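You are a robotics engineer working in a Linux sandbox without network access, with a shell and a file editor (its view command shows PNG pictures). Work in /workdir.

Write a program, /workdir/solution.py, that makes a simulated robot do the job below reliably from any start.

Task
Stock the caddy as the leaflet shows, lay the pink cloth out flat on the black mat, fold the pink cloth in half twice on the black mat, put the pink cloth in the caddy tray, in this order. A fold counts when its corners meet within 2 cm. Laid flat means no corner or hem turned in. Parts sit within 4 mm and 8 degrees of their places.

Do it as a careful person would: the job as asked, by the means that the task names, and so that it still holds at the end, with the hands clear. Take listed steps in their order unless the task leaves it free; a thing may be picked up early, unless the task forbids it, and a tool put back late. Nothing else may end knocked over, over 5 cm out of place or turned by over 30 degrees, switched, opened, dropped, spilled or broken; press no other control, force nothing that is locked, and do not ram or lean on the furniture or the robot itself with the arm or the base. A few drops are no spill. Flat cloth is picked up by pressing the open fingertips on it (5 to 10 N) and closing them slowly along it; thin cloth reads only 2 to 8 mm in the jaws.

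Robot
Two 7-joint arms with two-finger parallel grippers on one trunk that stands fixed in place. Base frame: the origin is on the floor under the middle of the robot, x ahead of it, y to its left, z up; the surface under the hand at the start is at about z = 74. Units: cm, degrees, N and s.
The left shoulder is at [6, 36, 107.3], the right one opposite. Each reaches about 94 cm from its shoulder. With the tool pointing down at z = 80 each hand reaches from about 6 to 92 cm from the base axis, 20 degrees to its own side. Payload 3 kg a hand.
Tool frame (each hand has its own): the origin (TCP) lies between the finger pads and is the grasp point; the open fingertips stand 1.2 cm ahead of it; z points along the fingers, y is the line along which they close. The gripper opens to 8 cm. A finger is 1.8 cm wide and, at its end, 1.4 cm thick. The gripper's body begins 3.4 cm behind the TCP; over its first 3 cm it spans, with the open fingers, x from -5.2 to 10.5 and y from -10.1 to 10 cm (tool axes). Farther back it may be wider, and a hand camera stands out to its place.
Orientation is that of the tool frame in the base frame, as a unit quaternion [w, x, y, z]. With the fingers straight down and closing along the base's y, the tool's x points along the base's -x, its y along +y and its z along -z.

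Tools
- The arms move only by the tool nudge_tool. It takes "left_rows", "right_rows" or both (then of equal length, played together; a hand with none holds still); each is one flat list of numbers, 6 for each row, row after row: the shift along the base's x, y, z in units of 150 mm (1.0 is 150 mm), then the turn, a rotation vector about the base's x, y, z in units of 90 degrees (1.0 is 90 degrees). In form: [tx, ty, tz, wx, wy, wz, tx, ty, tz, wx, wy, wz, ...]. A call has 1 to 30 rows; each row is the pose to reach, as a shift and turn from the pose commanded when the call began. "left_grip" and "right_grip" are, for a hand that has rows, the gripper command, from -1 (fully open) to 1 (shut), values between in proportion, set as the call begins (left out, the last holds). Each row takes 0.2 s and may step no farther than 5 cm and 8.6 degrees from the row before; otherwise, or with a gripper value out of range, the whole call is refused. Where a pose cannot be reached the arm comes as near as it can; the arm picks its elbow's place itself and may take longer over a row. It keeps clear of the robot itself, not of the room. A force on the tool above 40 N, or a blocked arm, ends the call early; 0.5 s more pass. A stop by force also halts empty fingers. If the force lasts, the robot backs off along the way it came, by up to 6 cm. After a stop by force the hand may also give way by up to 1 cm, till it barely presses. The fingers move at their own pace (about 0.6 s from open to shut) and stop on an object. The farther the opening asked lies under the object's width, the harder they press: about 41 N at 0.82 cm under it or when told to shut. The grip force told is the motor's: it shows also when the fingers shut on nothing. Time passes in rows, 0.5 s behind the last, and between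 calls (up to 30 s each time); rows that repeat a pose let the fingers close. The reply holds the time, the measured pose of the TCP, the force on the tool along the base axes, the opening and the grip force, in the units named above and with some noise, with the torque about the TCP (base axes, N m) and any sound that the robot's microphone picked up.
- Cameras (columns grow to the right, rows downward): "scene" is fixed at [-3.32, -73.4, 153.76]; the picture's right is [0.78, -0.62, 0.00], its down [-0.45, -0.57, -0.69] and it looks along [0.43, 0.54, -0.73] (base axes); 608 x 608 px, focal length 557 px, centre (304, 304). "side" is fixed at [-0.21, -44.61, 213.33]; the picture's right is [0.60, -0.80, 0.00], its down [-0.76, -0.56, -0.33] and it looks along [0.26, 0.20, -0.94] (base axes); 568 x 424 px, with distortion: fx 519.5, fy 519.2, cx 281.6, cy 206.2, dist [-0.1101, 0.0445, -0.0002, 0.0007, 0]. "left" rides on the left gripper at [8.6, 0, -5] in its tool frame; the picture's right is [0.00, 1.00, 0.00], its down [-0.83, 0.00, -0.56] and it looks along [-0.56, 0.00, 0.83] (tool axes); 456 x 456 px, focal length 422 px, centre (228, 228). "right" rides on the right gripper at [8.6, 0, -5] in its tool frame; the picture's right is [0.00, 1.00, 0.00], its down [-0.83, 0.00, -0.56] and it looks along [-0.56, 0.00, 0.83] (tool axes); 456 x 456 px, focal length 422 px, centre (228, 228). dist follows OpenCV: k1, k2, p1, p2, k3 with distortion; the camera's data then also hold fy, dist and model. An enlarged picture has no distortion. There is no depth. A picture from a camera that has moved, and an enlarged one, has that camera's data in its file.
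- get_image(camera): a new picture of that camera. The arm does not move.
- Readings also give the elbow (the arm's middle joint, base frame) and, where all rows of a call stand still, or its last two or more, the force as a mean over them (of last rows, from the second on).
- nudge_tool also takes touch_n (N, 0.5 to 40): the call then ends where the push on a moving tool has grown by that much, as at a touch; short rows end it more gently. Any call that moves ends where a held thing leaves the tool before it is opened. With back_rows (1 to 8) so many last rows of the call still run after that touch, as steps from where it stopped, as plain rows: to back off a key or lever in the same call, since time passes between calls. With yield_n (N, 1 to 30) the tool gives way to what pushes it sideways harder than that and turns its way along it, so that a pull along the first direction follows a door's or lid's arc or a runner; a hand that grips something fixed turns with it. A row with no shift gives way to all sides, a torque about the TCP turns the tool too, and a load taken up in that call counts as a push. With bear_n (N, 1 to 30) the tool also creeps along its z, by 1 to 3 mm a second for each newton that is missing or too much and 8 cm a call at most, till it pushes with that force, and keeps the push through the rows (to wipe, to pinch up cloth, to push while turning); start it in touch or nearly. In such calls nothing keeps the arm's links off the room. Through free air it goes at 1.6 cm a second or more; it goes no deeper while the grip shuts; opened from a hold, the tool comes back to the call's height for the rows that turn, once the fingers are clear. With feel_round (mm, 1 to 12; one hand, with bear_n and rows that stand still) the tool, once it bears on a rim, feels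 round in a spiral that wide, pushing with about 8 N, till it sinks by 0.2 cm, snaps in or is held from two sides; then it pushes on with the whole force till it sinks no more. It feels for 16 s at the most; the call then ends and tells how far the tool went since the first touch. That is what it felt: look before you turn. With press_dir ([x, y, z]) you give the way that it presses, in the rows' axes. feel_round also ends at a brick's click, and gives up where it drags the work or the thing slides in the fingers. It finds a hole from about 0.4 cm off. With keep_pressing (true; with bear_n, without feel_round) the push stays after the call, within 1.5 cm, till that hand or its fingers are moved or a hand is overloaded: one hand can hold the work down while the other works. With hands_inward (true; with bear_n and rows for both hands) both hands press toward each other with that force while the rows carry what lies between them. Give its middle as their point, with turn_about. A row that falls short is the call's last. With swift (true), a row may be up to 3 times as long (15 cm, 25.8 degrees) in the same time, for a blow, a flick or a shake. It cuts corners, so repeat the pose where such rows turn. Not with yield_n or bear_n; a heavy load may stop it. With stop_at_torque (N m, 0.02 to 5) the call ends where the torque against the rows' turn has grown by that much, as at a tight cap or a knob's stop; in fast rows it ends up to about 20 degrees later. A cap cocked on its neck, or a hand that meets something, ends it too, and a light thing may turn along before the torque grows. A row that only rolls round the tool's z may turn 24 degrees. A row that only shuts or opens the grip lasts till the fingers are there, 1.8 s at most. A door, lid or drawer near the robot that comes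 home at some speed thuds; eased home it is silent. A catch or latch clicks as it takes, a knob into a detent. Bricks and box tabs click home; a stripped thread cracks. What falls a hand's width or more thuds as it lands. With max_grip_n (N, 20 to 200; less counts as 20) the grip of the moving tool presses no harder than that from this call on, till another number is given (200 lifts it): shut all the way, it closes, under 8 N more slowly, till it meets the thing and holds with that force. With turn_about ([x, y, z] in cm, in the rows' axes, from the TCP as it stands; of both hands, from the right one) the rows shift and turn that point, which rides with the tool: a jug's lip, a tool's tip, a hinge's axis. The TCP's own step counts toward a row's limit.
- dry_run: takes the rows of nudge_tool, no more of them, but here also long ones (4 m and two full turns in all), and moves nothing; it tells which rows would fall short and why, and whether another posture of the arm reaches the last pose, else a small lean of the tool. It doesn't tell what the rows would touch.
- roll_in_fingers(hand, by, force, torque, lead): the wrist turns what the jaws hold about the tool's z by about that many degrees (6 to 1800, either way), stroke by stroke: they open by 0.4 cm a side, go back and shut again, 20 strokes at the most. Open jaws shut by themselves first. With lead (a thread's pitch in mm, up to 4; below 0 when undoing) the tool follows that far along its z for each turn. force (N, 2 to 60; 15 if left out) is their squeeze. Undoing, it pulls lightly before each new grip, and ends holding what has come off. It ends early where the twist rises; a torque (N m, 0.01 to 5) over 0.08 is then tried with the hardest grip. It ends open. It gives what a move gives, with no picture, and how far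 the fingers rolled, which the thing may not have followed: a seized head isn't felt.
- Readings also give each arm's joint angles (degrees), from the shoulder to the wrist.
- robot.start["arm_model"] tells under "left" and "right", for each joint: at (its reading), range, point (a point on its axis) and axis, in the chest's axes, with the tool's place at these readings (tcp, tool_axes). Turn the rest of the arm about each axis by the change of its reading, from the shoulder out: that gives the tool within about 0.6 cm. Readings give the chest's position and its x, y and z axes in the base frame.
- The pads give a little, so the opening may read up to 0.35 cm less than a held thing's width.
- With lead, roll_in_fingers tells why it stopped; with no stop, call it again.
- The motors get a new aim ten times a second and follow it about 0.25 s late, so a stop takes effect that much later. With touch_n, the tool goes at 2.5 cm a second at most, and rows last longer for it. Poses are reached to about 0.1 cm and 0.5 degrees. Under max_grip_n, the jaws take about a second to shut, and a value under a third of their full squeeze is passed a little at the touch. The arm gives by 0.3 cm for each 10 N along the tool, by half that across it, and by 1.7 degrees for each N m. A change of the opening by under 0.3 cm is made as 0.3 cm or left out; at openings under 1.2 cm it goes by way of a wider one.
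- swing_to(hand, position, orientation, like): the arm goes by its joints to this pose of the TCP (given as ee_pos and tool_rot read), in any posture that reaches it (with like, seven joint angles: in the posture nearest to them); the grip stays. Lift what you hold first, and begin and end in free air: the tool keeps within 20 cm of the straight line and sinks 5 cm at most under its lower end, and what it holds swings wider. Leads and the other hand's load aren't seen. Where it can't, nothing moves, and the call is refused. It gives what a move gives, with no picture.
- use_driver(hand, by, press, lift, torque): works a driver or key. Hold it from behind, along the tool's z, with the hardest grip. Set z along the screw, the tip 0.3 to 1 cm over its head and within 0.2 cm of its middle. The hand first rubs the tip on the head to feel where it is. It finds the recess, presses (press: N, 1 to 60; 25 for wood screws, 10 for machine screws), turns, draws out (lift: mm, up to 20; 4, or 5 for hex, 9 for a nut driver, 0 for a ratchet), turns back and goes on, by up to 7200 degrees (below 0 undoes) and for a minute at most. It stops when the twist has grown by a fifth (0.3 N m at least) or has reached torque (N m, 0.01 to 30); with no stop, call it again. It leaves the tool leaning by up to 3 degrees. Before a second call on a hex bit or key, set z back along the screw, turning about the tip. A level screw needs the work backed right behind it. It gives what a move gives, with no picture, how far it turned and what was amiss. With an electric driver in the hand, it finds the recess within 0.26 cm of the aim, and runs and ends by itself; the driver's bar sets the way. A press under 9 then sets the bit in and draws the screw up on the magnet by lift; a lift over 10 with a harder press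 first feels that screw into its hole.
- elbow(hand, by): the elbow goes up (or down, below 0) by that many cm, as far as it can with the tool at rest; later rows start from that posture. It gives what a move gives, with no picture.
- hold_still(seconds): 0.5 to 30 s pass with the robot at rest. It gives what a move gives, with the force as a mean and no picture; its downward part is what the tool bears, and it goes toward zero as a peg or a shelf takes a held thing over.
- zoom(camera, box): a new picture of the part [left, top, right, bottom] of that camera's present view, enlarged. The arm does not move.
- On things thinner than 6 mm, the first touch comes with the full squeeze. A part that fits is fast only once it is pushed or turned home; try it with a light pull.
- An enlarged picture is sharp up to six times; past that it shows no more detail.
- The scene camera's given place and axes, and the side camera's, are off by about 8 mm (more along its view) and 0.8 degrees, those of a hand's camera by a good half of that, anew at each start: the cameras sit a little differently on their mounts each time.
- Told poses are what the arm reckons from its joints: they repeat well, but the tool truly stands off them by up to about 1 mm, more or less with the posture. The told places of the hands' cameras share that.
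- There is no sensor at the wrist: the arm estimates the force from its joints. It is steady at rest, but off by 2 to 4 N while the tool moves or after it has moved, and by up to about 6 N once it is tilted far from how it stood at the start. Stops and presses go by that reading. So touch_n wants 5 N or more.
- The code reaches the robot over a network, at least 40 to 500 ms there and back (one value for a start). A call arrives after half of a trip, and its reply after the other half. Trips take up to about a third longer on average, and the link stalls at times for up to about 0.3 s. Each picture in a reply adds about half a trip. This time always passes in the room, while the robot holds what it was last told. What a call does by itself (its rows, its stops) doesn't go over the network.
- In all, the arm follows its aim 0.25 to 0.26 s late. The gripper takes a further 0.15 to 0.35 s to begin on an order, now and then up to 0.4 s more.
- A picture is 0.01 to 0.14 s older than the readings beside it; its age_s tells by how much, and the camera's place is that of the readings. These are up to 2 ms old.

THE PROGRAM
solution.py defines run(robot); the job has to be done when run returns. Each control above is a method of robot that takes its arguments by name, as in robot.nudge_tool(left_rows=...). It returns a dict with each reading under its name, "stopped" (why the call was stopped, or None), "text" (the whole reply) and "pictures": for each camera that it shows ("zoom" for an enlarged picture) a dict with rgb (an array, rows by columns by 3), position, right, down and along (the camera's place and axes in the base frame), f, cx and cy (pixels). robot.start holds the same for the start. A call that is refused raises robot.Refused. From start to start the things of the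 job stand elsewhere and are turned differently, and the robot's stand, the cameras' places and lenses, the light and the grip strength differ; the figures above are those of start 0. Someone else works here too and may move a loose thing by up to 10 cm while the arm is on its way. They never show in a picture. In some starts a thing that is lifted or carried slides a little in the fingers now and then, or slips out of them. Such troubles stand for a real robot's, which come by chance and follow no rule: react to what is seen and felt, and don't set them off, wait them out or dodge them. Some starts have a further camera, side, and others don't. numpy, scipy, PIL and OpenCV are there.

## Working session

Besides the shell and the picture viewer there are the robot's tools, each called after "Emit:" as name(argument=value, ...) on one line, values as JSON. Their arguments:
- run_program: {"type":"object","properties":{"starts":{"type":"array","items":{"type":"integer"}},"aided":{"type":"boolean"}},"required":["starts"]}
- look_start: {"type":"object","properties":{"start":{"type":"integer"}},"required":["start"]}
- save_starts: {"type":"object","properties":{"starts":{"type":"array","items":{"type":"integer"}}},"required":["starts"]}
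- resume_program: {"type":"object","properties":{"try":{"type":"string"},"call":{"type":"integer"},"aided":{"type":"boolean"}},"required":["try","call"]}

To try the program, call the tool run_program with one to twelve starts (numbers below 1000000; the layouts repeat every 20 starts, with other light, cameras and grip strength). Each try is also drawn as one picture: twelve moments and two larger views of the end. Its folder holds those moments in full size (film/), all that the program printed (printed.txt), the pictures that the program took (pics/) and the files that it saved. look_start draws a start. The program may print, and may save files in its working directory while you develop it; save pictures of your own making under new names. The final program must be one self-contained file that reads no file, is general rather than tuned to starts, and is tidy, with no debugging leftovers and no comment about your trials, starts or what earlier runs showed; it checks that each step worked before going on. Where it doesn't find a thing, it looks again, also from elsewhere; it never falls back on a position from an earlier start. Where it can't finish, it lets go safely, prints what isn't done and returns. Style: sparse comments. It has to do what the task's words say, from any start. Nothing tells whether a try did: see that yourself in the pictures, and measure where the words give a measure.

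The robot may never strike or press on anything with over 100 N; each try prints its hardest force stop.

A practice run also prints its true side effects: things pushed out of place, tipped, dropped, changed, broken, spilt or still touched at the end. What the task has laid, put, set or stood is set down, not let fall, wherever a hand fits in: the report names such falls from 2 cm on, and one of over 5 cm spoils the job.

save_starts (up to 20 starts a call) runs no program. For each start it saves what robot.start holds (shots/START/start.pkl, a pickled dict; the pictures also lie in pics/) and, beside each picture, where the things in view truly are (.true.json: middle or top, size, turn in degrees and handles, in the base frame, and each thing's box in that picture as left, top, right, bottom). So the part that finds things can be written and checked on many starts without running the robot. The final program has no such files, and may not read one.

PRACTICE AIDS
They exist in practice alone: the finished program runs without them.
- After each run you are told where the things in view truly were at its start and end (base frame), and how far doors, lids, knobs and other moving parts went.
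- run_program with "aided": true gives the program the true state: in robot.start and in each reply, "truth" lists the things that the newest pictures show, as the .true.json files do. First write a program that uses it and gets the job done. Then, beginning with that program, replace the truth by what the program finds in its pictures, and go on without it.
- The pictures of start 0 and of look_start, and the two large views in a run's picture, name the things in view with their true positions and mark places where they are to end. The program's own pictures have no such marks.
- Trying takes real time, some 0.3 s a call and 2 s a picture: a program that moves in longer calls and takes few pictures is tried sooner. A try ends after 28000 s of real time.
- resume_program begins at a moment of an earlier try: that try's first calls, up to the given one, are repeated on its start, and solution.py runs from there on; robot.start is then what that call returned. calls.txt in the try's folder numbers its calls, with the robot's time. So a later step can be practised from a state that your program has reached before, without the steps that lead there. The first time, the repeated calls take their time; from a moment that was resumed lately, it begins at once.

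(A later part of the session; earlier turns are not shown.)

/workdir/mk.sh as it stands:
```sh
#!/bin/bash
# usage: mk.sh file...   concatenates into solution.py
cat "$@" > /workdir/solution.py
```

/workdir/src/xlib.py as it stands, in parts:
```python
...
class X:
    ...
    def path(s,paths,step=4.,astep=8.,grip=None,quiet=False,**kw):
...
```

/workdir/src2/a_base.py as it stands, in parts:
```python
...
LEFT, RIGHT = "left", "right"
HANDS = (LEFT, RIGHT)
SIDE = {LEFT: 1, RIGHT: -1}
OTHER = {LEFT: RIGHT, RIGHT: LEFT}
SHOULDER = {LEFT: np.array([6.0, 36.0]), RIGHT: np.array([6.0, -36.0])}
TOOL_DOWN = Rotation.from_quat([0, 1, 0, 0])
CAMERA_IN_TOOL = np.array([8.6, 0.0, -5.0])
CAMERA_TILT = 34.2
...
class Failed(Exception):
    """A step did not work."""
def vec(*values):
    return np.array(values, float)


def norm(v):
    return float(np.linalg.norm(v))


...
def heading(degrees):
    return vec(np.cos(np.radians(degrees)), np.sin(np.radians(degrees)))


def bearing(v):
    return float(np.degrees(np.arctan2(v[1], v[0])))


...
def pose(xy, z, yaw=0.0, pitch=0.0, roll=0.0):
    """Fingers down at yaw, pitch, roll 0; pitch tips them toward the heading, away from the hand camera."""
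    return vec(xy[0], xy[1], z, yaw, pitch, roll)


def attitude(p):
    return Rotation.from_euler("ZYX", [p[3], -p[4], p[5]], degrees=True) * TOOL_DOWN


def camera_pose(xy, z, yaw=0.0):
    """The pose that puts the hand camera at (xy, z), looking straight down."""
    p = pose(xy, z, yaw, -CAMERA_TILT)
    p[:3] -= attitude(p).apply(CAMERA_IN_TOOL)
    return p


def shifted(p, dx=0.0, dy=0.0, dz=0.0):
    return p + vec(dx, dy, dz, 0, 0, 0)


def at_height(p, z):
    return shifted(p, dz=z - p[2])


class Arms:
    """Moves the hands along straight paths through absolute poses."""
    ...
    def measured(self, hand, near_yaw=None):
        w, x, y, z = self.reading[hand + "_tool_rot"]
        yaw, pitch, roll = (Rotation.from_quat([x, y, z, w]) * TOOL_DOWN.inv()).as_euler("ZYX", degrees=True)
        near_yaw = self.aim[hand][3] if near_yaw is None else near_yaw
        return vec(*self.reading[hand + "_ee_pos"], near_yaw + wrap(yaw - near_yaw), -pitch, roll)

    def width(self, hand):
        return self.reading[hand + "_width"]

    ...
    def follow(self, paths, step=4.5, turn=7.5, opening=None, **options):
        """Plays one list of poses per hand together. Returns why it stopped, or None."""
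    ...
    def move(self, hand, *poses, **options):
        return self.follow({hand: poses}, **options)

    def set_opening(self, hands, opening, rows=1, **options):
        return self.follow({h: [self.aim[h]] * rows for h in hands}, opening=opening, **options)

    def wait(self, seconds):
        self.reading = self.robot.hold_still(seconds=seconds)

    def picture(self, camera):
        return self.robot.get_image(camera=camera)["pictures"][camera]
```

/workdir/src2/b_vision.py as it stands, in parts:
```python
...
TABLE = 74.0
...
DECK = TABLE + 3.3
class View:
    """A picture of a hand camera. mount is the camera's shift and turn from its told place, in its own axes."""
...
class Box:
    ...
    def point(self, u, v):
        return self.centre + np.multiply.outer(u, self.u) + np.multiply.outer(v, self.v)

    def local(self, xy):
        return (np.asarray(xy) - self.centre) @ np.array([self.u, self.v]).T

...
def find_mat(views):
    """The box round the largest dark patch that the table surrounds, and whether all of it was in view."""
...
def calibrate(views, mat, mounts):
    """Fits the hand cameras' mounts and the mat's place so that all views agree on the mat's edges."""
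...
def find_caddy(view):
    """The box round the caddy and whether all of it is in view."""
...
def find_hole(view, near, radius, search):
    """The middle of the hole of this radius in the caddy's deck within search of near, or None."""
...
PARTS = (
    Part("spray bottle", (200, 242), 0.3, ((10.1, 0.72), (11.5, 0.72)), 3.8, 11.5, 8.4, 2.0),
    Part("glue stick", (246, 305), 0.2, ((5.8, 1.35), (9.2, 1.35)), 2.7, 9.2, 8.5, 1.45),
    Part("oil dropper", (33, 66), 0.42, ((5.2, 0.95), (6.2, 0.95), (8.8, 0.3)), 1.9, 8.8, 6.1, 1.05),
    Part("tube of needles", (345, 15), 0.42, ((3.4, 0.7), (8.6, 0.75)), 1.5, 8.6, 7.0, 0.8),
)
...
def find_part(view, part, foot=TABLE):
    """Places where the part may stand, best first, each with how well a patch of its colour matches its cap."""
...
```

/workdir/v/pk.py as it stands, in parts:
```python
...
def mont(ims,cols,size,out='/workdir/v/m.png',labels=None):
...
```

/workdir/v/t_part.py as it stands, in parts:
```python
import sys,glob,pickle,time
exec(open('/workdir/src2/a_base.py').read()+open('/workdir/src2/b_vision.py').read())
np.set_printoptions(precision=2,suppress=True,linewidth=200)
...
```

```bash
cd /workdir && python3 - <<'E'
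s=open('src2/a_base.py').read()
i=s.index('def camera_pose'); j=s.index('def shifted')
s=s[:i]+'''def stretch_of(hand, p):
    """How far the wrist is from the shoulder in this pose."""
    fingers = attitude(p).apply([0, 0, 1])
    flange = p[:3] - 20.7 * fingers - SHOULDER[hand]
    axial = flange @ fingers
    return float(np.hypot(axial, norm(flange - axial * fingers) - 8.8))


def reachable(hand, p):
    return 24.5 < stretch_of(hand, p) < 70


def look_pose(hand, xy, z, distance, yaw=0.0, off_centre=8):
    """A pose whose camera looks at (xy, z) from this distance, as steeply as the arm's reach allows."""
    outward = bearing(xy - SHOULDER[hand][:2])
    for tilt in range(0, 56, 4):
        for turn in (yaw,) if tilt <= off_centre else (yaw, outward):
            back = np.radians(max(0, tilt - off_centre))
            p = pose(xy - heading(turn) * distance * np.sin(back), z + distance * np.cos(back), turn, tilt - CAMERA_TILT)
            p[:3] -= attitude(p).apply(CAMERA_IN_TOOL)
            if stretch_of(hand, p) < 68.5:
                return p
    return p


'''+s[j:]
s=s.replace("np.array([6.0, 36.0]), RIGHT: np.array([6.0, -36.0])","np.array([6.0, 36.0, 107.3]), RIGHT: np.array([6.0, -36.0, 107.3])")
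open('src2/a_base.py','w').write(s)
E
cat > src2/c_bench.py <<'E'


# ---------------------------------------------------------------- the bench

CLEAR = TABLE + 17


class Bench:
    """Finds the mat and the caddy, and learns how the hand cameras sit."""

    def __init__(self, robot):
        self.arms = Arms(robot)
        self.mounts = {h: np.zeros(6) for h in HANDS}
        self.mat = self.caddy = None

    def view(self, hand):
        for _ in range(6):
            view = View(self.arms.picture(hand), self.mounts[hand], self.arms.width(hand))
            if view.rgb.mean() > 8:
                break
            self.arms.wait(10)
        return view

    def travel(self, goals, height=CLEAR, **options):
        """Takes the hands to their goals by way of a safe height."""
        paths = {}
        for hand, goal in goals.items():
            start = self.arms.aim[hand]
            paths[hand] = [at_height(start, max(start[2], height)), at_height(goal, max(goal[2], height)), goal]
        keep = [k for k in range(3) if k == 1 or any(norm(p[k] - (p[1] if k else self.arms.aim[h])) > 0.01
                                                     for h, p in paths.items())]
        return self.arms.follow({h: [p[k] for k in keep] for h, p in paths.items()}, **options)

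    def look(self, hand, xy, z, distance, **options):
        self.travel({hand: look_pose(hand, xy, z, distance, **options)}, opening=8)
        return self.view(hand)

    def rest_pose(self, hand):
        return pose((42, 46 * SIDE[hand]), 110)

    def rest(self, *hands):
        self.travel({h: self.rest_pose(h) for h in hands})

    def survey(self):
        self.arms.follow({h: [at_height(self.arms.aim[h], 112), pose((46, y), 122, 0, -22)]
                          for h, y in ((LEFT, 14), (RIGHT, -28))}, opening=8)
        views = [(h, self.view(h)) for h in HANDS]
        mat, whole = find_mat([v for _, v in views])
        for spot in (vec(65, 0), vec(55, 30), vec(55, -40), vec(75, 20), vec(75, -20)):
            if whole:
                break
            spot = spot if mat is None else (mat.centre * 3 + spot) / 4
            hand = LEFT if spot[1] > 0 else RIGHT
            self.rest(OTHER[hand])
            views.append((hand, self.look(hand, spot, TABLE, 58)))
            mat, whole = find_mat([v for _, v in views])
        if not whole:
            raise Failed("the black mat was not found")
        self.mat = mat
        for spread in (0, 3):
            views += self.corner_views(spread)
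            self.mat, self.mounts, error = calibrate(views, mat, self.mounts)
            if error < 0.08:
                return
        raise Failed("the hand cameras could not be lined up with the mat")

    def corner_views(self, spread):
        """Both hands look at the mat's near corners from several sides and heights."""
        views = []
        for yaw, distance, pitch in ((-60, 32, None), (-60, 0, 0), (0, 22, None), (60, 0, 0), (60, 32, None), (0, 46, None)):
            goals = {}
            for hand in HANDS:
                corner = self.mat.point(-self.mat.size[0] / 2, SIDE[hand] * self.mat.size[1] / 2)
                spot = corner + vec(5 + spread, SIDE[hand])
                if pitch is None:
                    goals[hand] = look_pose(hand, spot, TABLE, max(distance, 28), yaw)
                else:
                    goals[hand] = pose(spot - 6 * heading(yaw) + vec(3, 0), CLEAR + 2, yaw, pitch)
            if goals[LEFT][1] - goals[RIGHT][1] > 30:
                self.travel(goals)
                views += [(h, self.view(h)) for h in HANDS]
        return views

    def locate_caddy(self):
        guess = self.mat.point(0, -self.mat.size[1]) if self.caddy is None else self.caddy.centre
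        for offset in ((-6, 0), (0, -15), (10, 10), (-15, 15)):
            view = self.look(RIGHT, guess + offset, TABLE, 54)
            box, whole = find_caddy(view)
            if whole:
                self.caddy = box
                return view
            guess = guess if box is None else box.centre
        raise Failed("the caddy was not found")

    def in_caddy(self, xy, margin=0.0):
        return bool((np.abs(self.caddy.local(xy)) < self.caddy.size / 2 + margin).all())
E
cat > src2/d_stock.py <<'E'


# ---------------------------------------------------------------- stocking the caddy

HOLE_FLOOR = TABLE + 0.7


class Stocker:
    """Stands each part in the hole of its size, in the leaflet's order, with the right hand."""

    def __init__(self, bench):
        self.bench, self.arms = bench, bench.arms
        self.places, self.holes = {}, {}

    def run(self):
        self.bench.rest(LEFT)
        self.overview()
        for part in PARTS:
            for _ in range(6):
                try:
                    self.stock(part)
                    break
                except Failed as trouble:
                    print(f"{part.name}: {trouble}; trying again")
                    self.arms.set_opening([RIGHT], min(8, part.diameter + 2), rows=2)
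                    self.overview()
            else:
                raise Failed(f"the {part.name} is not in the caddy")

    def overview(self):
        view = self.bench.locate_caddy()
        for part in PARTS:
            hole = find_hole(view, self.bench.caddy.centre, part.hole, 15)
            if hole is not None:
                self.holes[part] = hole
            places = self.loose(view, part)
            if places:
                self.places[part] = places[0]
        self.last_overview = view

    def loose(self, view, part):
        return [xy for xy, _ in find_part(view, part) if not self.bench.in_caddy(xy)]

    def look_down(self, xy, z, yaw=0.0):
        return self.bench.look(RIGHT, xy, z, 23, yaw=yaw, off_centre=20)

    def stock(self, part):
        if part not in self.holes:
            raise Failed("its hole was not seen")
        view = self.look_down(self.holes[part], DECK + 2)
        if self.seated(view, part):
            return
        hole = find_hole(view, self.holes[part], part.hole, 2.0)
        if hole is None:
            raise Failed("its hole is not where it was")
        self.holes[part] = hole
        self.pick(part, *self.locate(part))
        self.insert(part)
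        if not self.seated(self.look_down(hole, DECK + 2), part):
            raise Failed("it does not stand in its hole")
        self.places[part] = hole

    def seated(self, view, part):
        return any(match > 0.5 and norm(xy - self.holes[part]) < 0.7 for xy, match in find_part(view, part, HOLE_FLOOR))

    def candidates(self, part):
        yield from self.loose(self.last_overview, part)[:3]
        for u, v in ((-16, 0), (-12, -22), (-12, 22), (5, -24), (8, 20)):
            yield from self.loose(self.bench.look(RIGHT, self.bench.caddy.point(u, v), TABLE, 44), part)[:2]

    def locate(self, part):
        """Where the part stands, seen from straight above, and the yaw to take it with."""
        for xy in self.candidates(part):
            for _ in range(3):
                yaw = self.grasp_yaw(part, xy)
                view = self.look_down(xy, TABLE + part.height - 2, yaw)
                found = [(p, match) for p, match in find_part(view, part) if match > 0.3 and not self.bench.in_caddy(p)]
                if not found:
                    break
                xy, match = found[0]
                if norm(xy - view.place[:2]) < 1.2:
                    if match > 0.62:
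                        return xy, yaw
                    break
        raise Failed("it was not found standing")

    def neighbours(self, part):
        return [(xy, other) for other, xy in self.places.items() if other != part]

    def grasp_yaw(self, part, xy):
        """The yaw nearest to straight ahead at which the fingers keep clear of the other parts."""
        def room(yaw):
            tips = [xy + side * (part.diameter / 2 + d) * heading(yaw + 90) for side in (-1, 1) for d in (1.5, 3)]
            return min([2.2] + [norm(t - q) - other.diameter / 2 for t in tips for q, other in self.neighbours(part)])
        return max(range(-45, 135, 15), key=lambda yaw: room(yaw) - abs(yaw) / 300)

    def pick(self, part, xy, yaw):
        grasp = pose(xy, TABLE + part.grip, yaw)
        self.bench.travel({RIGHT: at_height(grasp, TABLE + 15)}, height=TABLE + 15, opening=part.diameter + 2)
        if not any(norm(p - xy) < 1.1 for p, _ in find_part(self.bench.view(RIGHT), part)):
            raise Failed("it has been moved")
        self.arms.settle(RIGHT)
        if self.arms.move(RIGHT, grasp, step=1.0, touch_n=6):
            raise Failed("the fingers met something on the way down")
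        self.arms.set_opening([RIGHT], 0, rows=3)
        if abs(self.arms.width(RIGHT) - part.diameter) > 0.5:
            raise Failed(f"the jaws closed to {self.arms.width(RIGHT)} cm")

    def check_hold(self, part):
        if self.arms.width(RIGHT) < part.diameter - 0.6:
            raise Failed("it slipped out of the fingers")

    def insert(self, part):
        start, hole = self.arms.aim[RIGHT], self.holes[part]
        way = np.linspace(start[:2], hole, 30)
        tops = [HOLE_FLOOR + other.height for q, other in self.neighbours(part)
                if np.linalg.norm(way - q, axis=1).min() < 5.5]
        height = max(tops + [DECK]) + 1.5 + part.grip
        self.bench.travel({RIGHT: pose(hole, DECK + 0.7 + part.grip, self.bench.caddy.yaw)}, height=height, step=3)
        self.check_hold(part)
        self.arms.settle(RIGHT)
        bottom = HOLE_FLOOR + part.grip
        self.arms.move(RIGHT, at_height(self.arms.aim[RIGHT], bottom - 0.5), step=0.3, touch_n=6)
        for radius in (4, 8):
            if self.arms.aim[RIGHT][2] < bottom + 1.2:
                break
            self.arms.move(RIGHT, self.arms.aim[RIGHT], bear_n=10, feel_round=radius)
            self.check_hold(part)
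        self.arms.set_opening([RIGHT], part.diameter + 1.2, rows=2)
E
cat >> src2/a_base.py <<'E'

    def settle(self, hand):
        """Takes out what the hand stands off its aim, in free air."""
        goal = self.aim[hand]
        if norm((self.measured(hand) - goal)[:2]) > 0.06:
            self.aim[hand] = self.measured(hand)
            self.move(hand, shifted(goal, dz=0.4), goal)
E
cat > src2/t_dev.py <<'E'

import pickle, time
np.set_printoptions(precision=2,suppress=True,linewidth=200)
class Spy:
    def __init__(s,r):
        s.r=r; s.start=r.start; s.Refused=r.Refused; s.T={t['name']:t for t in r.start.get('truth',[])}; s.t=0
    def __getattr__(s,n):
        f=getattr(s.r,n)
        def g(**k):
            o=f(**k)
            for t in o.get('truth',[]): s.T[t['name']]=t
            s.t=o.get('time',s.t)
            if o.get('stopped') and 'touch_n' not in k: print('   !',s.t,o['stopped'][:90])
            if 'feel_round' in k: print('   feel',o['text'].split('time:')[0][:300],o['right_ee_pos'])
            return o
        return g
E
cat > src2/t_stock.py <<'E'
def run(robot):
    R=Spy(robot); B=Bench(R)
    try:
        B.survey()
        m=R.T['black mat']['top'][:2]
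        print(R.t,'mat',B.mat.centre-m,B.mat.size,round(B.mat.yaw,2),B.mounts)
        S=Stocker(B)
        names=dict(zip(PARTS,('spray bottle','glue stick','oil dropper','tube of nozzle needles')))
        op,oi=S.pick,S.insert
        def pick(p,xy,yaw):
            e=xy-R.T[names[p]]['centre'][:2]; op(p,xy,yaw); print(R.t,p.name,'err',e,'yaw',yaw,'w',B.arms.width(RIGHT),'off',(B.arms.measured(RIGHT)-B.arms.aim[RIGHT]))
        def ins(p):
            oi(p); print(R.t,'   in',B.arms.measured(RIGHT)[:3]-vec(*S.holes[p],HOLE_FLOOR+p.grip))
        S.pick,S.insert=pick,ins
        S.run()
    except Failed as e: print('FAILED',e)
E
./mk.sh src2/a_base.py src2/b_vision.py src2/c_bench.py src2/d_stock.py src2/t_dev.py src2/t_stock.py
```

```text
(no output)
```

Emit:
run_program(starts=[0,1,2,3,4,5,6,7,8,9,10,12], aided=true)

```text
start 0: the program ran to its end; ended at 129 s after 79 calls; force stops 0; side effects: none; picture: runs/042_start0/film.png
truly, at the start (base frame, cm): spray bottle middle [41.8, -59.6, 79.7], turned 163.0 degrees; glue stick middle [34.1, -53.5, 78.6], turned 84.0 degrees; oil dropper middle [36.2, -37.7, 78.4], turned -85.0 degrees; tube of nozzle needles middle [34.7, -31.7, 78.3], turned -90.0 degrees; pink cloth middle [56.8, 28.4, 76.0], its own corners [[45.3, 24.0, 74.1], [56.9, 26.7, 74.1], [64.9, 39.3, 74.1], [56.2, 21.8, 74.1]], 25% lying open; black mat top [48.2, -8.0, 74.3], turned -90.0 degrees; caddy tray top [49.7, -44.5, 74.7], turned -90.0 degrees; leaflet middle [81.2, -15.0, 87.3], turned -97.0 degrees; cleaning caddy middle [49.7, -41.8, 75.6], turned -90.0 degrees
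truly, at the end (base frame, cm): spray bottle middle [56.7, -32.1, 80.4], turned 165.0 degrees; glue stick middle [51.3, -32.0, 79.3], turned 84.0 degrees; oil dropper middle [46.6, -32.1, 79.1], turned -83.0 degrees; tube of nozzle needles middle [42.2, -32.1, 79.0], turned -90.0 degrees; pink cloth middle [56.8, 28.4, 76.0], its own corners [[45.3, 24.0, 74.1], [56.9, 26.7, 74.1], [64.9, 39.3, 74.1], [56.2, 21.8, 74.1]], 25% lying open; black mat top [48.2, -8.0, 74.3], turned -90.0 degrees; caddy tray top [49.7, -44.5, 74.7], turned -90.0 degrees; cleaning caddy middle [49.7, -41.8, 75.6], turned -90.0 degrees; leaflet middle [81.2, -15.0, 87.3], turned -97.0 degrees
24.3 mat [-0.12 -0.03] [35.95 36.13] -0.15 {'left': array([-0.02,  0.31, -0.6 ,  0.24, -0.09,  0.23]), 'right': array([ 0.12,  0.18, -0.62,  0.03, -0.13,  0.36])}
48.3 spray bottle err [-0.12  0.02] yaw 0 w 3.7 off [ 0.01  0.01 -0.02  0.23 -0.11  0.  ]
57.0    in [0.05 0.07 0.03]
71.8 glue stick err [-0.11 -0.04] yaw 0 w 2.59 off [-0.01 -0.05  0.   -0.23 -0.23 -0.34]
81.0    in [ 0.02 -0.02  0.01]
94.8 oil dropper err [-0.04 -0.01] yaw 0 w 1.78 off [-0.03 -0.03 -0.08  0.23  0.34  0.23]
102.7    in [-0.02 -0.05  0.05]
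117.4 tube of needles err [-0.11 -0.06] yaw 0 w 1.37 off [ 0.08  0.07  0.01 -0.11  0.11 -0.34]
126.3    in [-0.03 -0.04  0.02]

start 1: the program ran to its end; ended at 136 s after 80 calls; force stops 0; side effects: none; picture: runs/042_start1/film.png
truly, at the start (base frame, cm): spray bottle middle [42.7, -55.5, 79.7], turned 18.0 degrees; glue stick middle [39.0, -36.9, 78.6], turned -156.0 degrees; oil dropper middle [43.9, -47.3, 78.4], turned -82.0 degrees; tube of nozzle needles middle [41.3, -31.5, 78.3], turned -119.0 degrees; pink cloth middle [59.4, 19.9, 75.9], its own corners [[48.9, 15.7, 74.1], [59.9, 17.3, 74.1], [67.9, 30.9, 74.1], [60.0, 13.3, 74.1]], 22% lying open; black mat top [58.2, -8.0, 74.3], turned -90.0 degrees; caddy tray top [59.7, -44.5, 74.7], turned -90.0 degrees; cleaning caddy middle [59.7, -41.8, 75.6], turned -90.0 degrees
truly, at the end (base frame, cm): spray bottle middle [66.6, -32.1, 80.4], turned 17.0 degrees; glue stick middle [61.4, -32.0, 79.3], turned -171.0 degrees; oil dropper middle [56.7, -32.1, 79.1], turned -82.0 degrees; tube of nozzle needles middle [52.3, -32.1, 79.0], turned -119.0 degrees; pink cloth middle [59.4, 19.9, 75.9], its own corners [[48.9, 15.7, 74.1], [59.9, 17.3, 74.1], [67.9, 30.9, 74.1], [60.0, 13.3, 74.1]], 22% lying open; black mat top [58.2, -8.0, 74.3], turned -90.0 degrees; caddy tray top [59.7, -44.5, 74.7], turned -90.0 degrees; cleaning caddy middle [59.7, -41.8, 75.6], turned -90.0 degrees; leaflet middle [96.1, -16.4, 87.3], turned -90.0 degrees
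25.2 mat [-0.08  0.06] [35.9  36.04] -0.03 {'left': array([ 0.15,  0.47, -0.13,  0.12,  0.03,  0.1 ]), 'right': array([-0.05,  0.12, -0.09,  0.06,  0.3 ,  0.11])}
48.5 spray bottle err [0.03 0.1 ] yaw 0 w 3.71 off [-0.   -0.    0.02  0.11 -0.34  0.  ]
59.1    in [ 0.05 -0.06  0.01]
75.9 glue stick err [-0.03  0.05] yaw 15 w 2.6 off [-0.06  0.05  0.   -0.05 -0.24 -0.08]
85.2    in [0.04 0.03 0.01]
100.1 oil dropper err [-0.07  0.12] yaw 0 w 1.79 off [-0.06 -0.03 -0.01  0.   -0.11  0.  ]
110.2    in [-0.03 -0.06  0.  ]
125.5 tube of needles err [-0.05  0.07] yaw 0 w 1.38 off [-0.1  -0.03 -0.06 -0.11 -0.11  0.11]
133.4    in [-0.06 -0.07 -0.05]

start 2: the program ran to its end; ended at 113 s after 78 calls; force stops 0; side effects: none; picture: runs/042_start2/film.png
truly, at the start (base frame, cm): spray bottle middle [43.7, -34.7, 79.7], turned -29.0 degrees; glue stick middle [48.9, -42.6, 78.6], turned -119.0 degrees; oil dropper middle [48.1, -23.4, 78.4], turned -109.0 degrees; tube of nozzle needles middle [48.7, -19.3, 78.3], turned -123.0 degrees; pink cloth middle [69.0, 41.4, 76.0], its own corners [[58.5, 37.6, 74.1], [68.9, 40.3, 74.1], [74.7, 50.8, 74.1], [71.0, 33.1, 74.3]], 20% lying open; black mat top [63.2, 7.0, 74.3], turned -90.0 degrees; caddy tray top [64.7, -29.5, 74.7], turned -90.0 degrees; cleaning caddy middle [64.7, -26.8, 75.6], turned -90.0 degrees
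truly, at the end (base frame, cm): spray bottle middle [71.8, -17.1, 80.4], turned -29.0 degrees; glue stick middle [66.3, -17.0, 79.3], turned -119.0 degrees; oil dropper middle [61.6, -17.0, 79.1], turned -64.0 degrees; tube of nozzle needles middle [57.3, -17.1, 79.0], turned -123.0 degrees; pink cloth middle [69.0, 41.4, 76.0], its own corners [[58.5, 37.6, 74.1], [68.9, 40.3, 74.1], [74.7, 50.8, 74.1], [71.0, 33.1, 74.3]], 20% lying open; black mat top [63.2, 7.0, 74.3], turned -90.0 degrees; caddy tray top [64.7, -29.5, 74.7], turned -90.0 degrees; cleaning caddy middle [64.7, -26.8, 75.6], turned -90.0 degrees; leaflet middle [95.7, -8.2, 87.3], turned -104.0 degrees
19.8 mat [-0.06  0.07] [35.97 36.07] 0.12 {'left': array([ 0.24, -0.19,  0.47,  0.7 , -0.64,  0.05]), 'right': array([ 0.31, -0.24, -0.07,  0.17, -0.28, -0.6 ])}
39.6 spray bottle err [0.   0.08] yaw 0 w 3.7 off [-0.01  0.02  0.03 -0.11 -0.    0.  ]
48.8    in [ 0.06 -0.03  0.03]
60.7 glue stick err [-0.05 -0.01] yaw 0 w 2.6 off [ 0.03  0.01  0.03  0.34 -0.34  0.  ]
69.9    in [-0.    0.01  0.02]
83.2 oil dropper err [0.03 0.01] yaw -45 w 1.79 off [ 0.04 -0.06  0.03 -0.13  0.26 -0.02]
91.1    in [ 0.04 -0.01  0.01]
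103.7 tube of needles err [0.01 0.05] yaw 0 w 1.38 off [ 0.03  0.01  0.    0.11  0.11 -0.11]
110.7    in [ 0.   -0.05 -0.01]

start 3: the program ran to its end; ended at 120 s after 83 calls; force stops 0; side effects: none; picture: runs/042_start3/film.png
truly, at the start (base frame, cm): spray bottle middle [52.5, -43.5, 79.7], turned -147.0 degrees; glue stick middle [48.6, -15.5, 78.6], turned 16.0 degrees; oil dropper middle [53.5, -19.9, 78.4], turned -100.0 degrees; tube of nozzle needles middle [57.2, -13.7, 78.3], turned -99.0 degrees; pink cloth middle [67.2, 41.3, 76.0], its own corners [[57.6, 41.5, 74.4], [68.0, 41.2, 74.1], [75.9, 51.1, 74.2], [61.8, 36.9, 74.1]], 21% lying open; black mat top [68.2, 12.0, 74.3], turned -90.0 degrees; caddy tray top [69.7, -24.5, 74.7], turned -90.0 degrees; cleaning caddy middle [69.7, -21.8, 75.6], turned -90.0 degrees
truly, at the end (base frame, cm): spray bottle middle [76.7, -12.1, 80.4], turned -147.0 degrees; glue stick middle [71.4, -12.1, 79.3], turned 16.0 degrees; oil dropper middle [66.8, -12.1, 79.1], turned -100.0 degrees; tube of nozzle needles middle [62.3, -12.0, 79.0], turned -99.0 degrees; pink cloth middle [67.2, 41.3, 76.0], its own corners [[57.6, 41.5, 74.4], [68.0, 41.2, 74.1], [75.9, 51.1, 74.2], [61.8, 36.9, 74.1]], 21% lying open; black mat top [68.2, 12.0, 74.3], turned -90.0 degrees; caddy tray top [69.7, -24.5, 74.7], turned -90.0 degrees; cleaning caddy middle [69.7, -21.8, 75.6], turned -90.0 degrees; leaflet middle [99.3, -5.6, 87.3], turned -92.0 degrees
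24.3 mat [ 0.04 -0.03] [35.96 36.04] -0.11 {'left': array([ 0.07,  0.12,  0.24, -0.15, -0.27,  0.37]), 'right': array([ 0.33, -0.48,  0.06,  0.15, -0.  , -0.35])}
43.2 spray bottle err [-0.06  0.04] yaw 0 w 3.67 off [ 0.01 -0.05  0.05  0.   -0.   -0.11]
52.4    in [ 0.03 -0.1   0.04]
64.7 glue stick err [ 0.01 -0.01] yaw 0 w 2.59 off [ 0.04  0.04 -0.02  0.34  0.23 -0.12]
73.2    in [ 0.07 -0.04 -0.03]
86.6 oil dropper err [-0.07 -0.03] yaw 0 w 1.78 off [-0.05 -0.03  0.03 -0.11 -0.34 -0.  ]
   ! 97.2 stopped in row 1 (right hand): it sank and bears again, or is held from two sides; the com
   feel  [66.7, -12.19, 80.8]
98.6    in [-0.04 -0.15  0.  ]
110.3 tube of needles err [-0.02 -0.01] yaw 0 w 1.37 off [-0.01  0.05 -0.02 -0.23  0.23 -0.11]
117.3    in [-0.03  0.02 -0.04]

start 4: the program ran to its end; ended at 137 s after 82 calls; force stops 0; side effects: none; picture: runs/042_start4/film.png
truly, at the start (base frame, cm): spray bottle middle [48.4, -42.8, 79.7], turned 155.0 degrees; glue stick middle [43.8, -9.8, 78.6], turned -153.0 degrees; oil dropper middle [44.0, -28.5, 78.4], turned -109.0 degrees; tube of nozzle needles middle [48.9, -18.2, 78.3], turned -113.0 degrees; pink cloth middle [59.5, 41.2, 76.4], its own corners [[48.0, 41.0, 74.3], [60.1, 39.8, 74.1], [68.2, 51.1, 74.1], [53.0, 37.3, 77.7]], 19% lying open; black mat top [63.2, 7.0, 74.3], turned -90.0 degrees; caddy tray top [64.7, -29.5, 74.7], turned -90.0 degrees; cleaning caddy middle [64.7, -26.8, 75.6], turned -90.0 degrees
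truly, at the end (base frame, cm): spray bottle middle [71.8, -17.0, 80.4], turned 155.0 degrees; glue stick middle [66.3, -17.1, 79.3], turned -152.0 degrees; oil dropper middle [61.6, -17.0, 79.1], turned -109.0 degrees; tube of nozzle needles middle [57.2, -17.0, 79.0], turned -113.0 degrees; pink cloth middle [59.5, 41.2, 76.4], its own corners [[48.0, 41.0, 74.3], [60.1, 39.8, 74.1], [68.2, 51.1, 74.1], [53.0, 37.3, 77.7]], 19% lying open; black mat top [63.2, 7.0, 74.3], turned -90.0 degrees; caddy tray top [64.7, -29.5, 74.7], turned -90.0 degrees; cleaning caddy middle [64.7, -26.8, 75.6], turned -90.0 degrees; leaflet middle [98.8, 6.6, 87.3], turned -80.0 degrees
25.0 mat [-0.06 -0.09] [35.83 35.85] -0.12 {'left': array([ 0.15,  0.04,  0.5 , -0.03,  0.33,  0.33]), 'right': array([0.38, 0.49, 1.17, 0.17, 0.21, 0.68])}
51.1 spray bottle err [-0.07  0.01] yaw 0 w 3.68 off [-0.02 -0.02  0.03  0.23  0.23  0.11]
59.7    in [-0.    0.03  0.02]
74.4 glue stick err [-0.    0.06] yaw 0 w 2.6 off [-0.05  0.1   0.03 -0.    0.23  0.11]
85.1    in [0.08 0.04 0.03]
101.1 oil dropper err [-0.02  0.06] yaw 0 w 1.77 off [ 0.02  0.03 -0.01  0.23 -0.12 -0.34]
111.1    in [ 0.02 -0.03  0.  ]
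126.3 tube of needles err [-0.05  0.05] yaw 0 w 1.38 off [ 0.02 -0.05 -0.02  0.34 -0.23  0.23]
134.0    in [ 0.02 -0.06 -0.03]

start 5: the program ran to its end; ended at 120 s after 79 calls; force stops 0; side effects: none; picture: runs/042_start5/film.png
truly, at the start (base frame, cm): spray bottle middle [42.3, -40.8, 79.7], turned -155.0 degrees; glue stick middle [36.9, -26.8, 78.6], turned 97.0 degrees; oil dropper middle [34.4, -11.1, 78.4], turned -117.0 degrees; tube of nozzle needles middle [40.9, -14.7, 78.3], turned -114.0 degrees; pink cloth middle [55.7, 44.9, 76.2], its own corners [[45.7, 39.8, 74.1], [56.1, 42.7, 74.1], [61.4, 56.4, 74.1], [56.1, 37.4, 74.1]], 20% lying open; black mat top [53.2, 17.0, 74.3], turned -90.0 degrees; caddy tray top [54.7, -19.5, 74.7], turned -90.0 degrees; cleaning caddy middle [54.7, -16.8, 75.6], turned -90.0 degrees; test cube middle [92.1, -31.7, 75.5], turned -81.0 degrees; leaflet middle [87.1, 12.9, 87.3], turned -94.0 degrees
truly, at the end (base frame, cm): spray bottle middle [61.6, -7.0, 80.4], turned -153.0 degrees; glue stick middle [56.2, -7.0, 79.3], turned 98.0 degrees; oil dropper middle [51.7, -6.9, 79.1], turned -117.0 degrees; tube of nozzle needles middle [47.3, -7.0, 79.0], turned -114.0 degrees; pink cloth middle [55.7, 44.9, 76.2], its own corners [[45.7, 39.8, 74.1], [56.1, 42.7, 74.1], [61.4, 56.4, 74.1], [56.1, 37.4, 74.1]], 20% lying open; black mat top [53.2, 17.0, 74.3], turned -90.0 degrees; caddy tray top [54.7, -19.5, 74.7], turned -90.0 degrees; cleaning caddy middle [54.7, -16.8, 75.6], turned -90.0 degrees; leaflet middle [87.1, 12.9, 87.3], turned -94.0 degrees
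20.4 mat [-0.17  0.05] [35.9  35.95] 0.17 {'left': array([-0.22, -0.13,  0.27, -0.3 ,  0.1 , -0.08]), 'right': array([ 0.41, -0.26, -0.04,  0.31,  0.04, -0.8 ])}
40.5 spray bottle err [-0.02  0.08] yaw 0 w 3.66 off [ 0.04 -0.05  0.02  0.11  0.    0.11]
49.0    in [-0.03 -0.03  0.55]
62.9 glue stick err [-0.08  0.06] yaw 0 w 2.59 off [ 0.02  0.03  0.   -0.11 -0.    0.  ]
72.0    in [-0.03  0.01 -0.01]
88.3 oil dropper err [0.01 0.04] yaw 0 w 1.78 off [-0.15 -0.1  -0.02 -0.23  0.34 -0.11]
97.2    in [0.02 0.03 0.13]
110.4 tube of needles err [0.02 0.02] yaw 0 w 1.38 off [ 0.   -0.02 -0.06  0.11 -0.   -0.23]
117.9    in [-0.03 -0.02 -0.07]

start 6: the program ran to its end; ended at 135 s after 80 calls; force stops 0; side effects: none; picture: runs/042_start6/film.png
truly, at the start (base frame, cm): spray bottle middle [46.5, -42.9, 79.7], turned 93.0 degrees; glue stick middle [41.1, -42.9, 78.6], turned 26.0 degrees; oil dropper middle [44.0, -52.7, 78.4], turned -79.0 degrees; tube of nozzle needles middle [39.2, -36.5, 78.3], turned -99.0 degrees; pink cloth middle [64.7, 13.4, 76.0], its own corners [[52.3, 13.3, 74.3], [62.7, 14.1, 74.1], [76.5, 22.4, 74.3], [61.3, 7.2, 74.9]], 20% lying open; black mat top [58.2, -13.0, 74.3], turned -90.0 degrees; caddy tray top [59.7, -49.5, 74.7], turned -90.0 degrees; cleaning caddy middle [59.7, -46.8, 75.6], turned -90.0 degrees
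truly, at the end (base frame, cm): spray bottle middle [66.7, -37.0, 80.4], turned 93.0 degrees; glue stick middle [61.2, -37.1, 79.3], turned 26.0 degrees; oil dropper middle [56.6, -37.1, 79.1], turned -79.0 degrees; tube of nozzle needles middle [52.2, -37.1, 79.0], turned -99.0 degrees; pink cloth middle [64.7, 13.4, 76.0], its own corners [[52.3, 13.3, 74.3], [62.7, 14.1, 74.1], [76.5, 22.4, 74.3], [61.3, 7.2, 74.9]], 20% lying open; black mat top [58.2, -13.0, 74.3], turned -90.0 degrees; caddy tray top [59.7, -49.5, 74.7], turned -90.0 degrees; cleaning caddy middle [59.7, -46.8, 75.6], turned -90.0 degrees; leaflet middle [87.9, -27.6, 87.3], turned -90.0 degrees
25.1 mat [-0.13  0.06] [35.84 36.19] 0.07 {'left': array([-0.18, -0.07,  0.78, -0.4 , -0.1 , -0.43]), 'right': array([ 0.35,  0.42,  0.62, -0.2 , -0.31,  0.18])}
50.5 spray bottle err [-0.08 -0.06] yaw 0 w 3.73 off [-0.04 -0.07 -0.03 -0.11 -0.11 -0.  ]
59.5    in [-0.   -0.06 -0.01]
74.5 glue stick err [-0.06 -0.05] yaw 0 w 2.63 off [-0.06  0.08 -0.06 -0.11 -0.11  0.23]
83.7    in [-0.05  0.02 -0.06]
100.6 oil dropper err [-0.   -0.06] yaw 0 w 1.8 off [-0.05 -0.03 -0.04  0.11  0.11 -0.23]
109.1    in [-0.05 -0.02 -0.02]
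123.1 tube of needles err [-0.04 -0.07] yaw 0 w 1.39 off [-0.02 -0.   -0.01 -0.34 -0.    0.23]
132.4    in [-0.   -0.06 -0.02]

start 7: the program ran to its end; ended at 505 s after 95 calls; force stops 0; side effects: none; picture: runs/042_start7/film.png
truly, at the start (base frame, cm): spray bottle middle [34.4, -26.8, 79.7], turned -9.0 degrees; glue stick middle [31.8, -38.9, 78.6], turned 83.0 degrees; oil dropper middle [36.5, -38.6, 78.4], turned -107.0 degrees; tube of nozzle needles middle [32.3, -21.9, 78.3], turned -80.0 degrees; pink cloth middle [48.8, 38.3, 75.7], its own corners [[38.3, 36.5, 74.1], [47.2, 38.8, 74.1], [59.4, 48.2, 74.6], [45.0, 32.3, 74.2]], 21% lying open; black mat top [48.2, 2.0, 74.3], turned -90.0 degrees; caddy tray top [49.7, -34.5, 74.7], turned -90.0 degrees; cleaning caddy middle [49.7, -31.8, 75.6], turned -90.0 degrees
truly, at the end (base frame, cm): spray bottle middle [34.4, -26.8, 79.7], turned -9.0 degrees; glue stick middle [31.8, -38.9, 78.6], turned 83.0 degrees; oil dropper middle [36.5, -38.6, 78.4], turned -107.0 degrees; tube of nozzle needles middle [32.3, -21.9, 78.3], turned -80.0 degrees; pink cloth middle [48.8, 38.3, 75.7], its own corners [[38.3, 36.5, 74.1], [47.2, 38.8, 74.1], [59.4, 48.2, 74.6], [45.0, 32.3, 74.2]], 21% lying open; black mat top [48.2, 2.0, 74.3], turned -90.0 degrees; caddy tray top [49.7, -34.5, 74.7], turned -90.0 degrees; leaflet middle [81.4, -14.5, 87.3], turned -95.0 degrees
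FAILED the black mat was not found

start 8: the program ran to its end; ended at 152 s after 80 calls; force stops 0; side effects: none; picture: runs/042_start8/film.png
truly, at the start (base frame, cm): spray bottle middle [47.1, -45.7, 79.7], turned -163.0 degrees; glue stick middle [39.1, -22.6, 78.6], turned 167.0 degrees; oil dropper middle [45.7, -34.5, 78.4], turned -60.0 degrees; tube of nozzle needles middle [40.2, -14.8, 78.3], turned -60.0 degrees; pink cloth middle [64.2, 33.8, 75.9], its own corners [[53.1, 32.1, 74.1], [62.5, 33.7, 74.1], [73.5, 43.1, 74.1], [61.3, 28.3, 74.9]], 20% lying open; black mat top [58.2, 7.0, 74.3], turned -90.0 degrees; caddy tray top [59.7, -29.5, 74.7], turned -90.0 degrees; cleaning caddy middle [59.7, -26.8, 75.6], turned -90.0 degrees
truly, at the end (base frame, cm): spray bottle middle [66.6, -17.3, 80.4], turned -163.0 degrees; glue stick middle [61.2, -17.2, 79.3], turned 167.0 degrees; oil dropper middle [56.5, -17.3, 79.1], turned -60.0 degrees; tube of nozzle needles middle [52.2, -17.2, 79.0], turned -58.0 degrees; pink cloth middle [64.2, 33.8, 75.9], its own corners [[53.1, 32.1, 74.1], [62.5, 33.7, 74.1], [73.5, 43.1, 74.1], [61.3, 28.3, 74.9]], 20% lying open; black mat top [58.2, 7.0, 74.3], turned -90.0 degrees; caddy tray top [59.7, -29.7, 74.7], turned -90.0 degrees; cleaning caddy middle [59.6, -27.0, 75.6], turned -90.0 degrees; leaflet middle [91.3, -5.0, 87.3], turned -84.0 degrees
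23.3 mat [-0.1  -0.03] [35.98 36.02] -0.01 {'left': array([-0.47,  0.3 ,  0.45, -0.29,  0.2 , -0.35]), 'right': array([-0.43, -0.5 ,  1.09,  0.3 ,  0.63, -0.37])}
49.8 spray bottle err [-0.   -0.02] yaw 0 w 3.69 off [-0.03 -0.06 -0.02  0.34  0.34 -0.12]
58.7    in [ 0.02 -0.03 -0.04]
73.0 glue stick err [-0.02 -0.03] yaw 0 w 2.6 off [-0.09  0.01  0.01  0.   -0.23  0.23]
82.2    in [-0.    0.   -0.02]
97.2 oil dropper err [ 0.02 -0.07] yaw 0 w 1.79 off [-0.03 -0.09 -0.01 -0.   -0.11 -0.11]
105.8    in [-0.03 -0.   -0.04]
121.5 tube of needles err [-0.03 -0.02] yaw 0 w 1.38 off [-0.04  0.04  0.   -0.    0.34  0.34]
   feel  [52.18, -17.05, 81.46]
148.5    in [-0.09 -0.04 -0.23]

start 9: the program ran to its end; ended at 156 s after 80 calls; force stops 0; side effects: none; picture: runs/042_start9/film.png
truly, at the start (base frame, cm): spray bottle middle [45.2, -51.1, 79.7], turned 44.0 degrees; glue stick middle [40.4, -20.5, 78.6], turned -13.0 degrees; oil dropper middle [38.7, -30.4, 78.4], turned -101.0 degrees; tube of nozzle needles middle [36.0, -20.5, 78.3], turned -120.0 degrees; pink cloth middle [58.5, 40.2, 76.4], its own corners [[49.0, 34.3, 74.1], [60.3, 38.2, 74.1], [64.1, 51.3, 74.1], [58.3, 34.5, 74.8]], 19% lying open; black mat top [53.2, 7.0, 74.3], turned -90.0 degrees; caddy tray top [54.7, -29.5, 74.7], turned -90.0 degrees; cleaning caddy middle [54.7, -26.8, 75.6], turned -90.0 degrees
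truly, at the end (base frame, cm): spray bottle middle [61.8, -17.0, 80.4], turned 45.0 degrees; glue stick middle [56.3, -17.0, 79.3], turned -13.0 degrees; oil dropper middle [51.6, -17.1, 79.1], turned -101.0 degrees; tube of nozzle needles middle [47.3, -17.0, 79.0], turned -120.0 degrees; pink cloth middle [58.5, 40.2, 76.4], its own corners [[49.0, 34.3, 74.1], [60.3, 38.2, 74.1], [64.1, 51.3, 74.1], [58.3, 34.5, 74.8]], 19% lying open; black mat top [53.2, 7.0, 74.3], turned -90.0 degrees; caddy tray top [54.7, -29.5, 74.7], turned -90.0 degrees; cleaning caddy middle [54.7, -26.8, 75.6], turned -90.0 degrees; leaflet middle [87.5, 6.8, 87.3], turned -101.0 degrees
29.4 mat [-0.1   0.01] [35.96 36.06] -0.12 {'left': array([-0.19,  0.28, -0.76, -0.24, -0.41,  0.14]), 'right': array([ 0.41, -0.24, -0.03, -0.25,  0.01,  0.06])}
56.3 spray bottle err [-0.03  0.02] yaw 0 w 3.67 off [-0.02  0.01  0.05  0.34 -0.    0.  ]
65.7    in [0.08 0.03 0.3 ]
84.1 glue stick err [-0.02 -0.01] yaw 0 w 2.6 off [ 0.02  0.01  0.01  0.46 -0.   -0.23]
93.6    in [ 0.06 -0.   -0.05]
112.9 oil dropper err [-0.04 -0.01] yaw 0 w 1.79 off [ 0.01 -0.02  0.05 -0.23  0.46 -0.11]
123.8    in [ 0.02 -0.11  0.05]
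142.6 tube of needles err [-0.02  0.01] yaw 0 w 1.39 off [ 0.07 -0.01  0.   -0.11 -0.11 -0.  ]
152.8    in [ 0.05 -0.05 -0.01]

start 10: the program ran to its end; ended at 156 s after 80 calls; force stops 0; side effects: none; picture: runs/042_start10/film.png
truly, at the start (base frame, cm): spray bottle middle [36.8, -38.4, 79.7], turned -31.0 degrees; glue stick middle [33.4, -16.0, 78.6], turned -82.0 degrees; oil dropper middle [40.1, -32.5, 78.4], turned -73.0 degrees; tube of nozzle needles middle [36.8, -21.7, 78.3], turned -88.0 degrees; pink cloth middle [57.5, 40.9, 75.9], its own corners [[47.0, 41.1, 74.5], [58.0, 39.6, 74.1], [65.2, 49.6, 74.1], [53.8, 34.7, 74.1]], 20% lying open; black mat top [53.2, 7.0, 74.3], turned -90.0 degrees; caddy tray top [54.7, -29.5, 74.7], turned -90.0 degrees; cleaning caddy middle [54.7, -26.8, 75.6], turned -90.0 degrees; leaflet middle [85.0, 2.3, 87.3], turned -98.0 degrees
truly, at the end (base frame, cm): spray bottle middle [61.6, -17.1, 80.4], turned -29.0 degrees; glue stick middle [56.4, -17.1, 79.3], turned -81.0 degrees; oil dropper middle [51.7, -17.0, 79.1], turned -73.0 degrees; tube of nozzle needles middle [47.3, -17.0, 79.0], turned -87.0 degrees; pink cloth middle [57.5, 40.9, 75.9], its own corners [[47.0, 41.1, 74.5], [58.0, 39.6, 74.1], [65.2, 49.6, 74.1], [53.8, 34.7, 74.1]], 20% lying open; black mat top [53.2, 7.0, 74.3], turned -90.0 degrees; caddy tray top [54.7, -29.5, 74.7], turned -90.0 degrees; cleaning caddy middle [54.7, -26.8, 75.6], turned -90.0 degrees; leaflet middle [85.0, 2.3, 87.3], turned -98.0 degrees
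30.3 mat [ 0.04 -0.14] [35.89 36.16] -0.23 {'left': array([-0.24, -0.07,  1.46,  0.33,  0.2 ,  0.39]), 'right': array([ 0.02,  0.05, -1.03,  0.11, -0.56, -0.56])}
58.4 spray bottle err [-0.08  0.1 ] yaw 0 w 3.69 off [ 0.04  0.02  0.05 -0.12  0.23  0.23]
69.8    in [ 0.11 -0.06  0.42]
87.1 glue stick err [-0.07  0.07] yaw 0 w 2.62 off [-0.05  0.02 -0.03  0.   -0.23  0.46]
98.4    in [ 0.04  0.   -0.04]
116.1 oil dropper err [-0.04  0.1 ] yaw 0 w 1.79 off [-0.04 -0.03  0.04  0.11 -0.11  0.  ]
125.5    in [ 0.04 -0.01  0.06]
144.0 tube of needles err [-0.07  0.01] yaw 0 w 1.38 off [ 0.04 -0.04 -0.04 -0.11 -0.    0.11]
152.8    in [ 0.05 -0.01 -0.05]

start 12: the program ran to its end; ended at 143 s after 80 calls; force stops 0; side effects: none; picture: runs/042_start12/film.png
truly, at the start (base frame, cm): spray bottle middle [38.2, -64.5, 79.7], turned 146.0 degrees; glue stick middle [40.2, -55.0, 78.6], turned -172.0 degrees; oil dropper middle [35.8, -53.4, 78.4], turned -114.0 degrees; tube of nozzle needles middle [36.5, -49.0, 78.3], turned -74.0 degrees; pink cloth middle [60.9, 9.3, 76.1], its own corners [[51.3, 3.4, 74.1], [61.1, 7.6, 74.1], [67.9, 20.8, 74.1], [62.4, 3.5, 74.1]], 21% lying open; black mat top [53.2, -23.0, 74.3], turned -90.0 degrees; caddy tray top [54.7, -59.5, 74.7], turned -90.0 degrees; cleaning caddy middle [54.7, -56.8, 75.6], turned -90.0 degrees; leaflet middle [87.8, -26.2, 87.3], turned -78.0 degrees
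truly, at the end (base frame, cm): spray bottle middle [61.6, -47.0, 80.4], turned 146.0 degrees; glue stick middle [56.3, -47.0, 79.3], turned -172.0 degrees; oil dropper middle [51.8, -47.0, 79.1], turned -68.0 degrees; tube of nozzle needles middle [47.2, -47.0, 79.0], turned -74.0 degrees; pink cloth middle [60.9, 9.3, 76.1], its own corners [[51.3, 3.4, 74.1], [61.1, 7.6, 74.1], [67.9, 20.8, 74.1], [62.4, 3.5, 74.1]], 21% lying open; black mat top [53.2, -23.0, 74.3], turned -90.0 degrees; caddy tray top [54.7, -59.5, 74.7], turned -90.0 degrees; cleaning caddy middle [54.7, -56.8, 75.6], turned -90.0 degrees; leaflet middle [87.8, -26.2, 87.3], turned -78.0 degrees
28.9 mat [-0.03 -0.09] [35.89 35.89] -0.1 {'left': array([ 0.17, -0.11, -1.07, -0.22,  0.33,  0.28]), 'right': array([-0.16,  0.04,  0.05, -0.37, -0.01,  0.04])}
52.7 spray bottle err [-0.06 -0.  ] yaw 0 w 3.71 off [-0.02  0.02 -0.08 -0.23 -0.11 -0.11]
62.1    in [-0.05 -0.06 -0.06]
79.4 glue stick err [-0.08 -0.04] yaw 0 w 2.6 off [-0.05 -0.05 -0.02  0.23  0.11 -0.  ]
88.3    in [ 0.04 -0.03  0.  ]
104.3 oil dropper err [-0.08 -0.03] yaw -45 w 1.78 off [-0.06 -0.02 -0.01 -0.28 -0.34  0.23]
114.4    in [ 0.01 -0.07 -0.04]
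130.3 tube of needles err [-0.09 -0.02] yaw 0 w 1.39 off [ 0.02 -0.05  0.03 -0.    0.34  0.34]
139.7    in [-0.01 -0.02  0.02]
```

```bash
cd /workdir
ls runs/042_start7/pics | head -60 | tr '\n' ' '; python3 - <<'E'
import cv2,glob,numpy as np
fs=sorted(glob.glob('/workdir/runs/042_start7/pics/*.png'))
ims=[cv2.imread(f).astype(float) for f in fs]
print([(round(i.mean(),2),i.max()) for i in ims][:12])
import sys; sys.path.insert(0,'/workdir/v'); from pk import mont
o=[np.clip(cv2.GaussianBlur(i,(0,0),2)*80,0,255)[...,::-1] for i in ims[:5]]+[cv2.imread('/workdir/runs/042_start7/film.png')[...,::-1]]
mont(o,3,450)
E
```

```text
000_left.json 000_left.png 000_right.json 000_right.png 000_scene.json 000_scene.png 000_side.json 000_side.png 002_left.json 002_left.png 005_left.json 005_left.png 008_left.json 008_left.png 011_left.json 011_left.png 014_left.json 014_left.png 017_left.json 017_left.png 020_right.json 020_right.png 023_right.json 023_right.png 026_right.json 026_right.png 029_right.json 029_right.png 032_right.json 032_right.png 035_right.json 035_right.png 040_right.json 040_right.png 043_right.json 043_right.png 046_right.json 046_right.png 049_right.json 049_right.png 052_right.json 052_right.png 055_right.json 055_right.png 060_left.json 060_left.png 063_left.json 063_left.png 065_left.json 065_left.png 068_left.json 068_left.png 070_left.json 070_left.png 073_left.json 073_left.png 078_right.json 078_right.png 080_right.json 080_right.png [(np.float64(1.08), np.float64(5.0)), (np.float64(0.92), np.float64(5.0)), (np.float64(1.54), np.float64(12.0)), (np.float64(1.29), np.float64(133.0)), (np.float64(0.95), np.float64(43.0)), (np.float64(1.1), np.float64(5.0)), (np.float64(1.1), np.float64(5.0)), (np.float64(1.04), np.float64(5.0)), (np.float64(1.21), np.float64(5.0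)), (np.float64(1.15), np.float64(5.0)), (np.float64(0.95), np.float64(5.0)), (np.float64(0.92), np.float64(5.0))]
```

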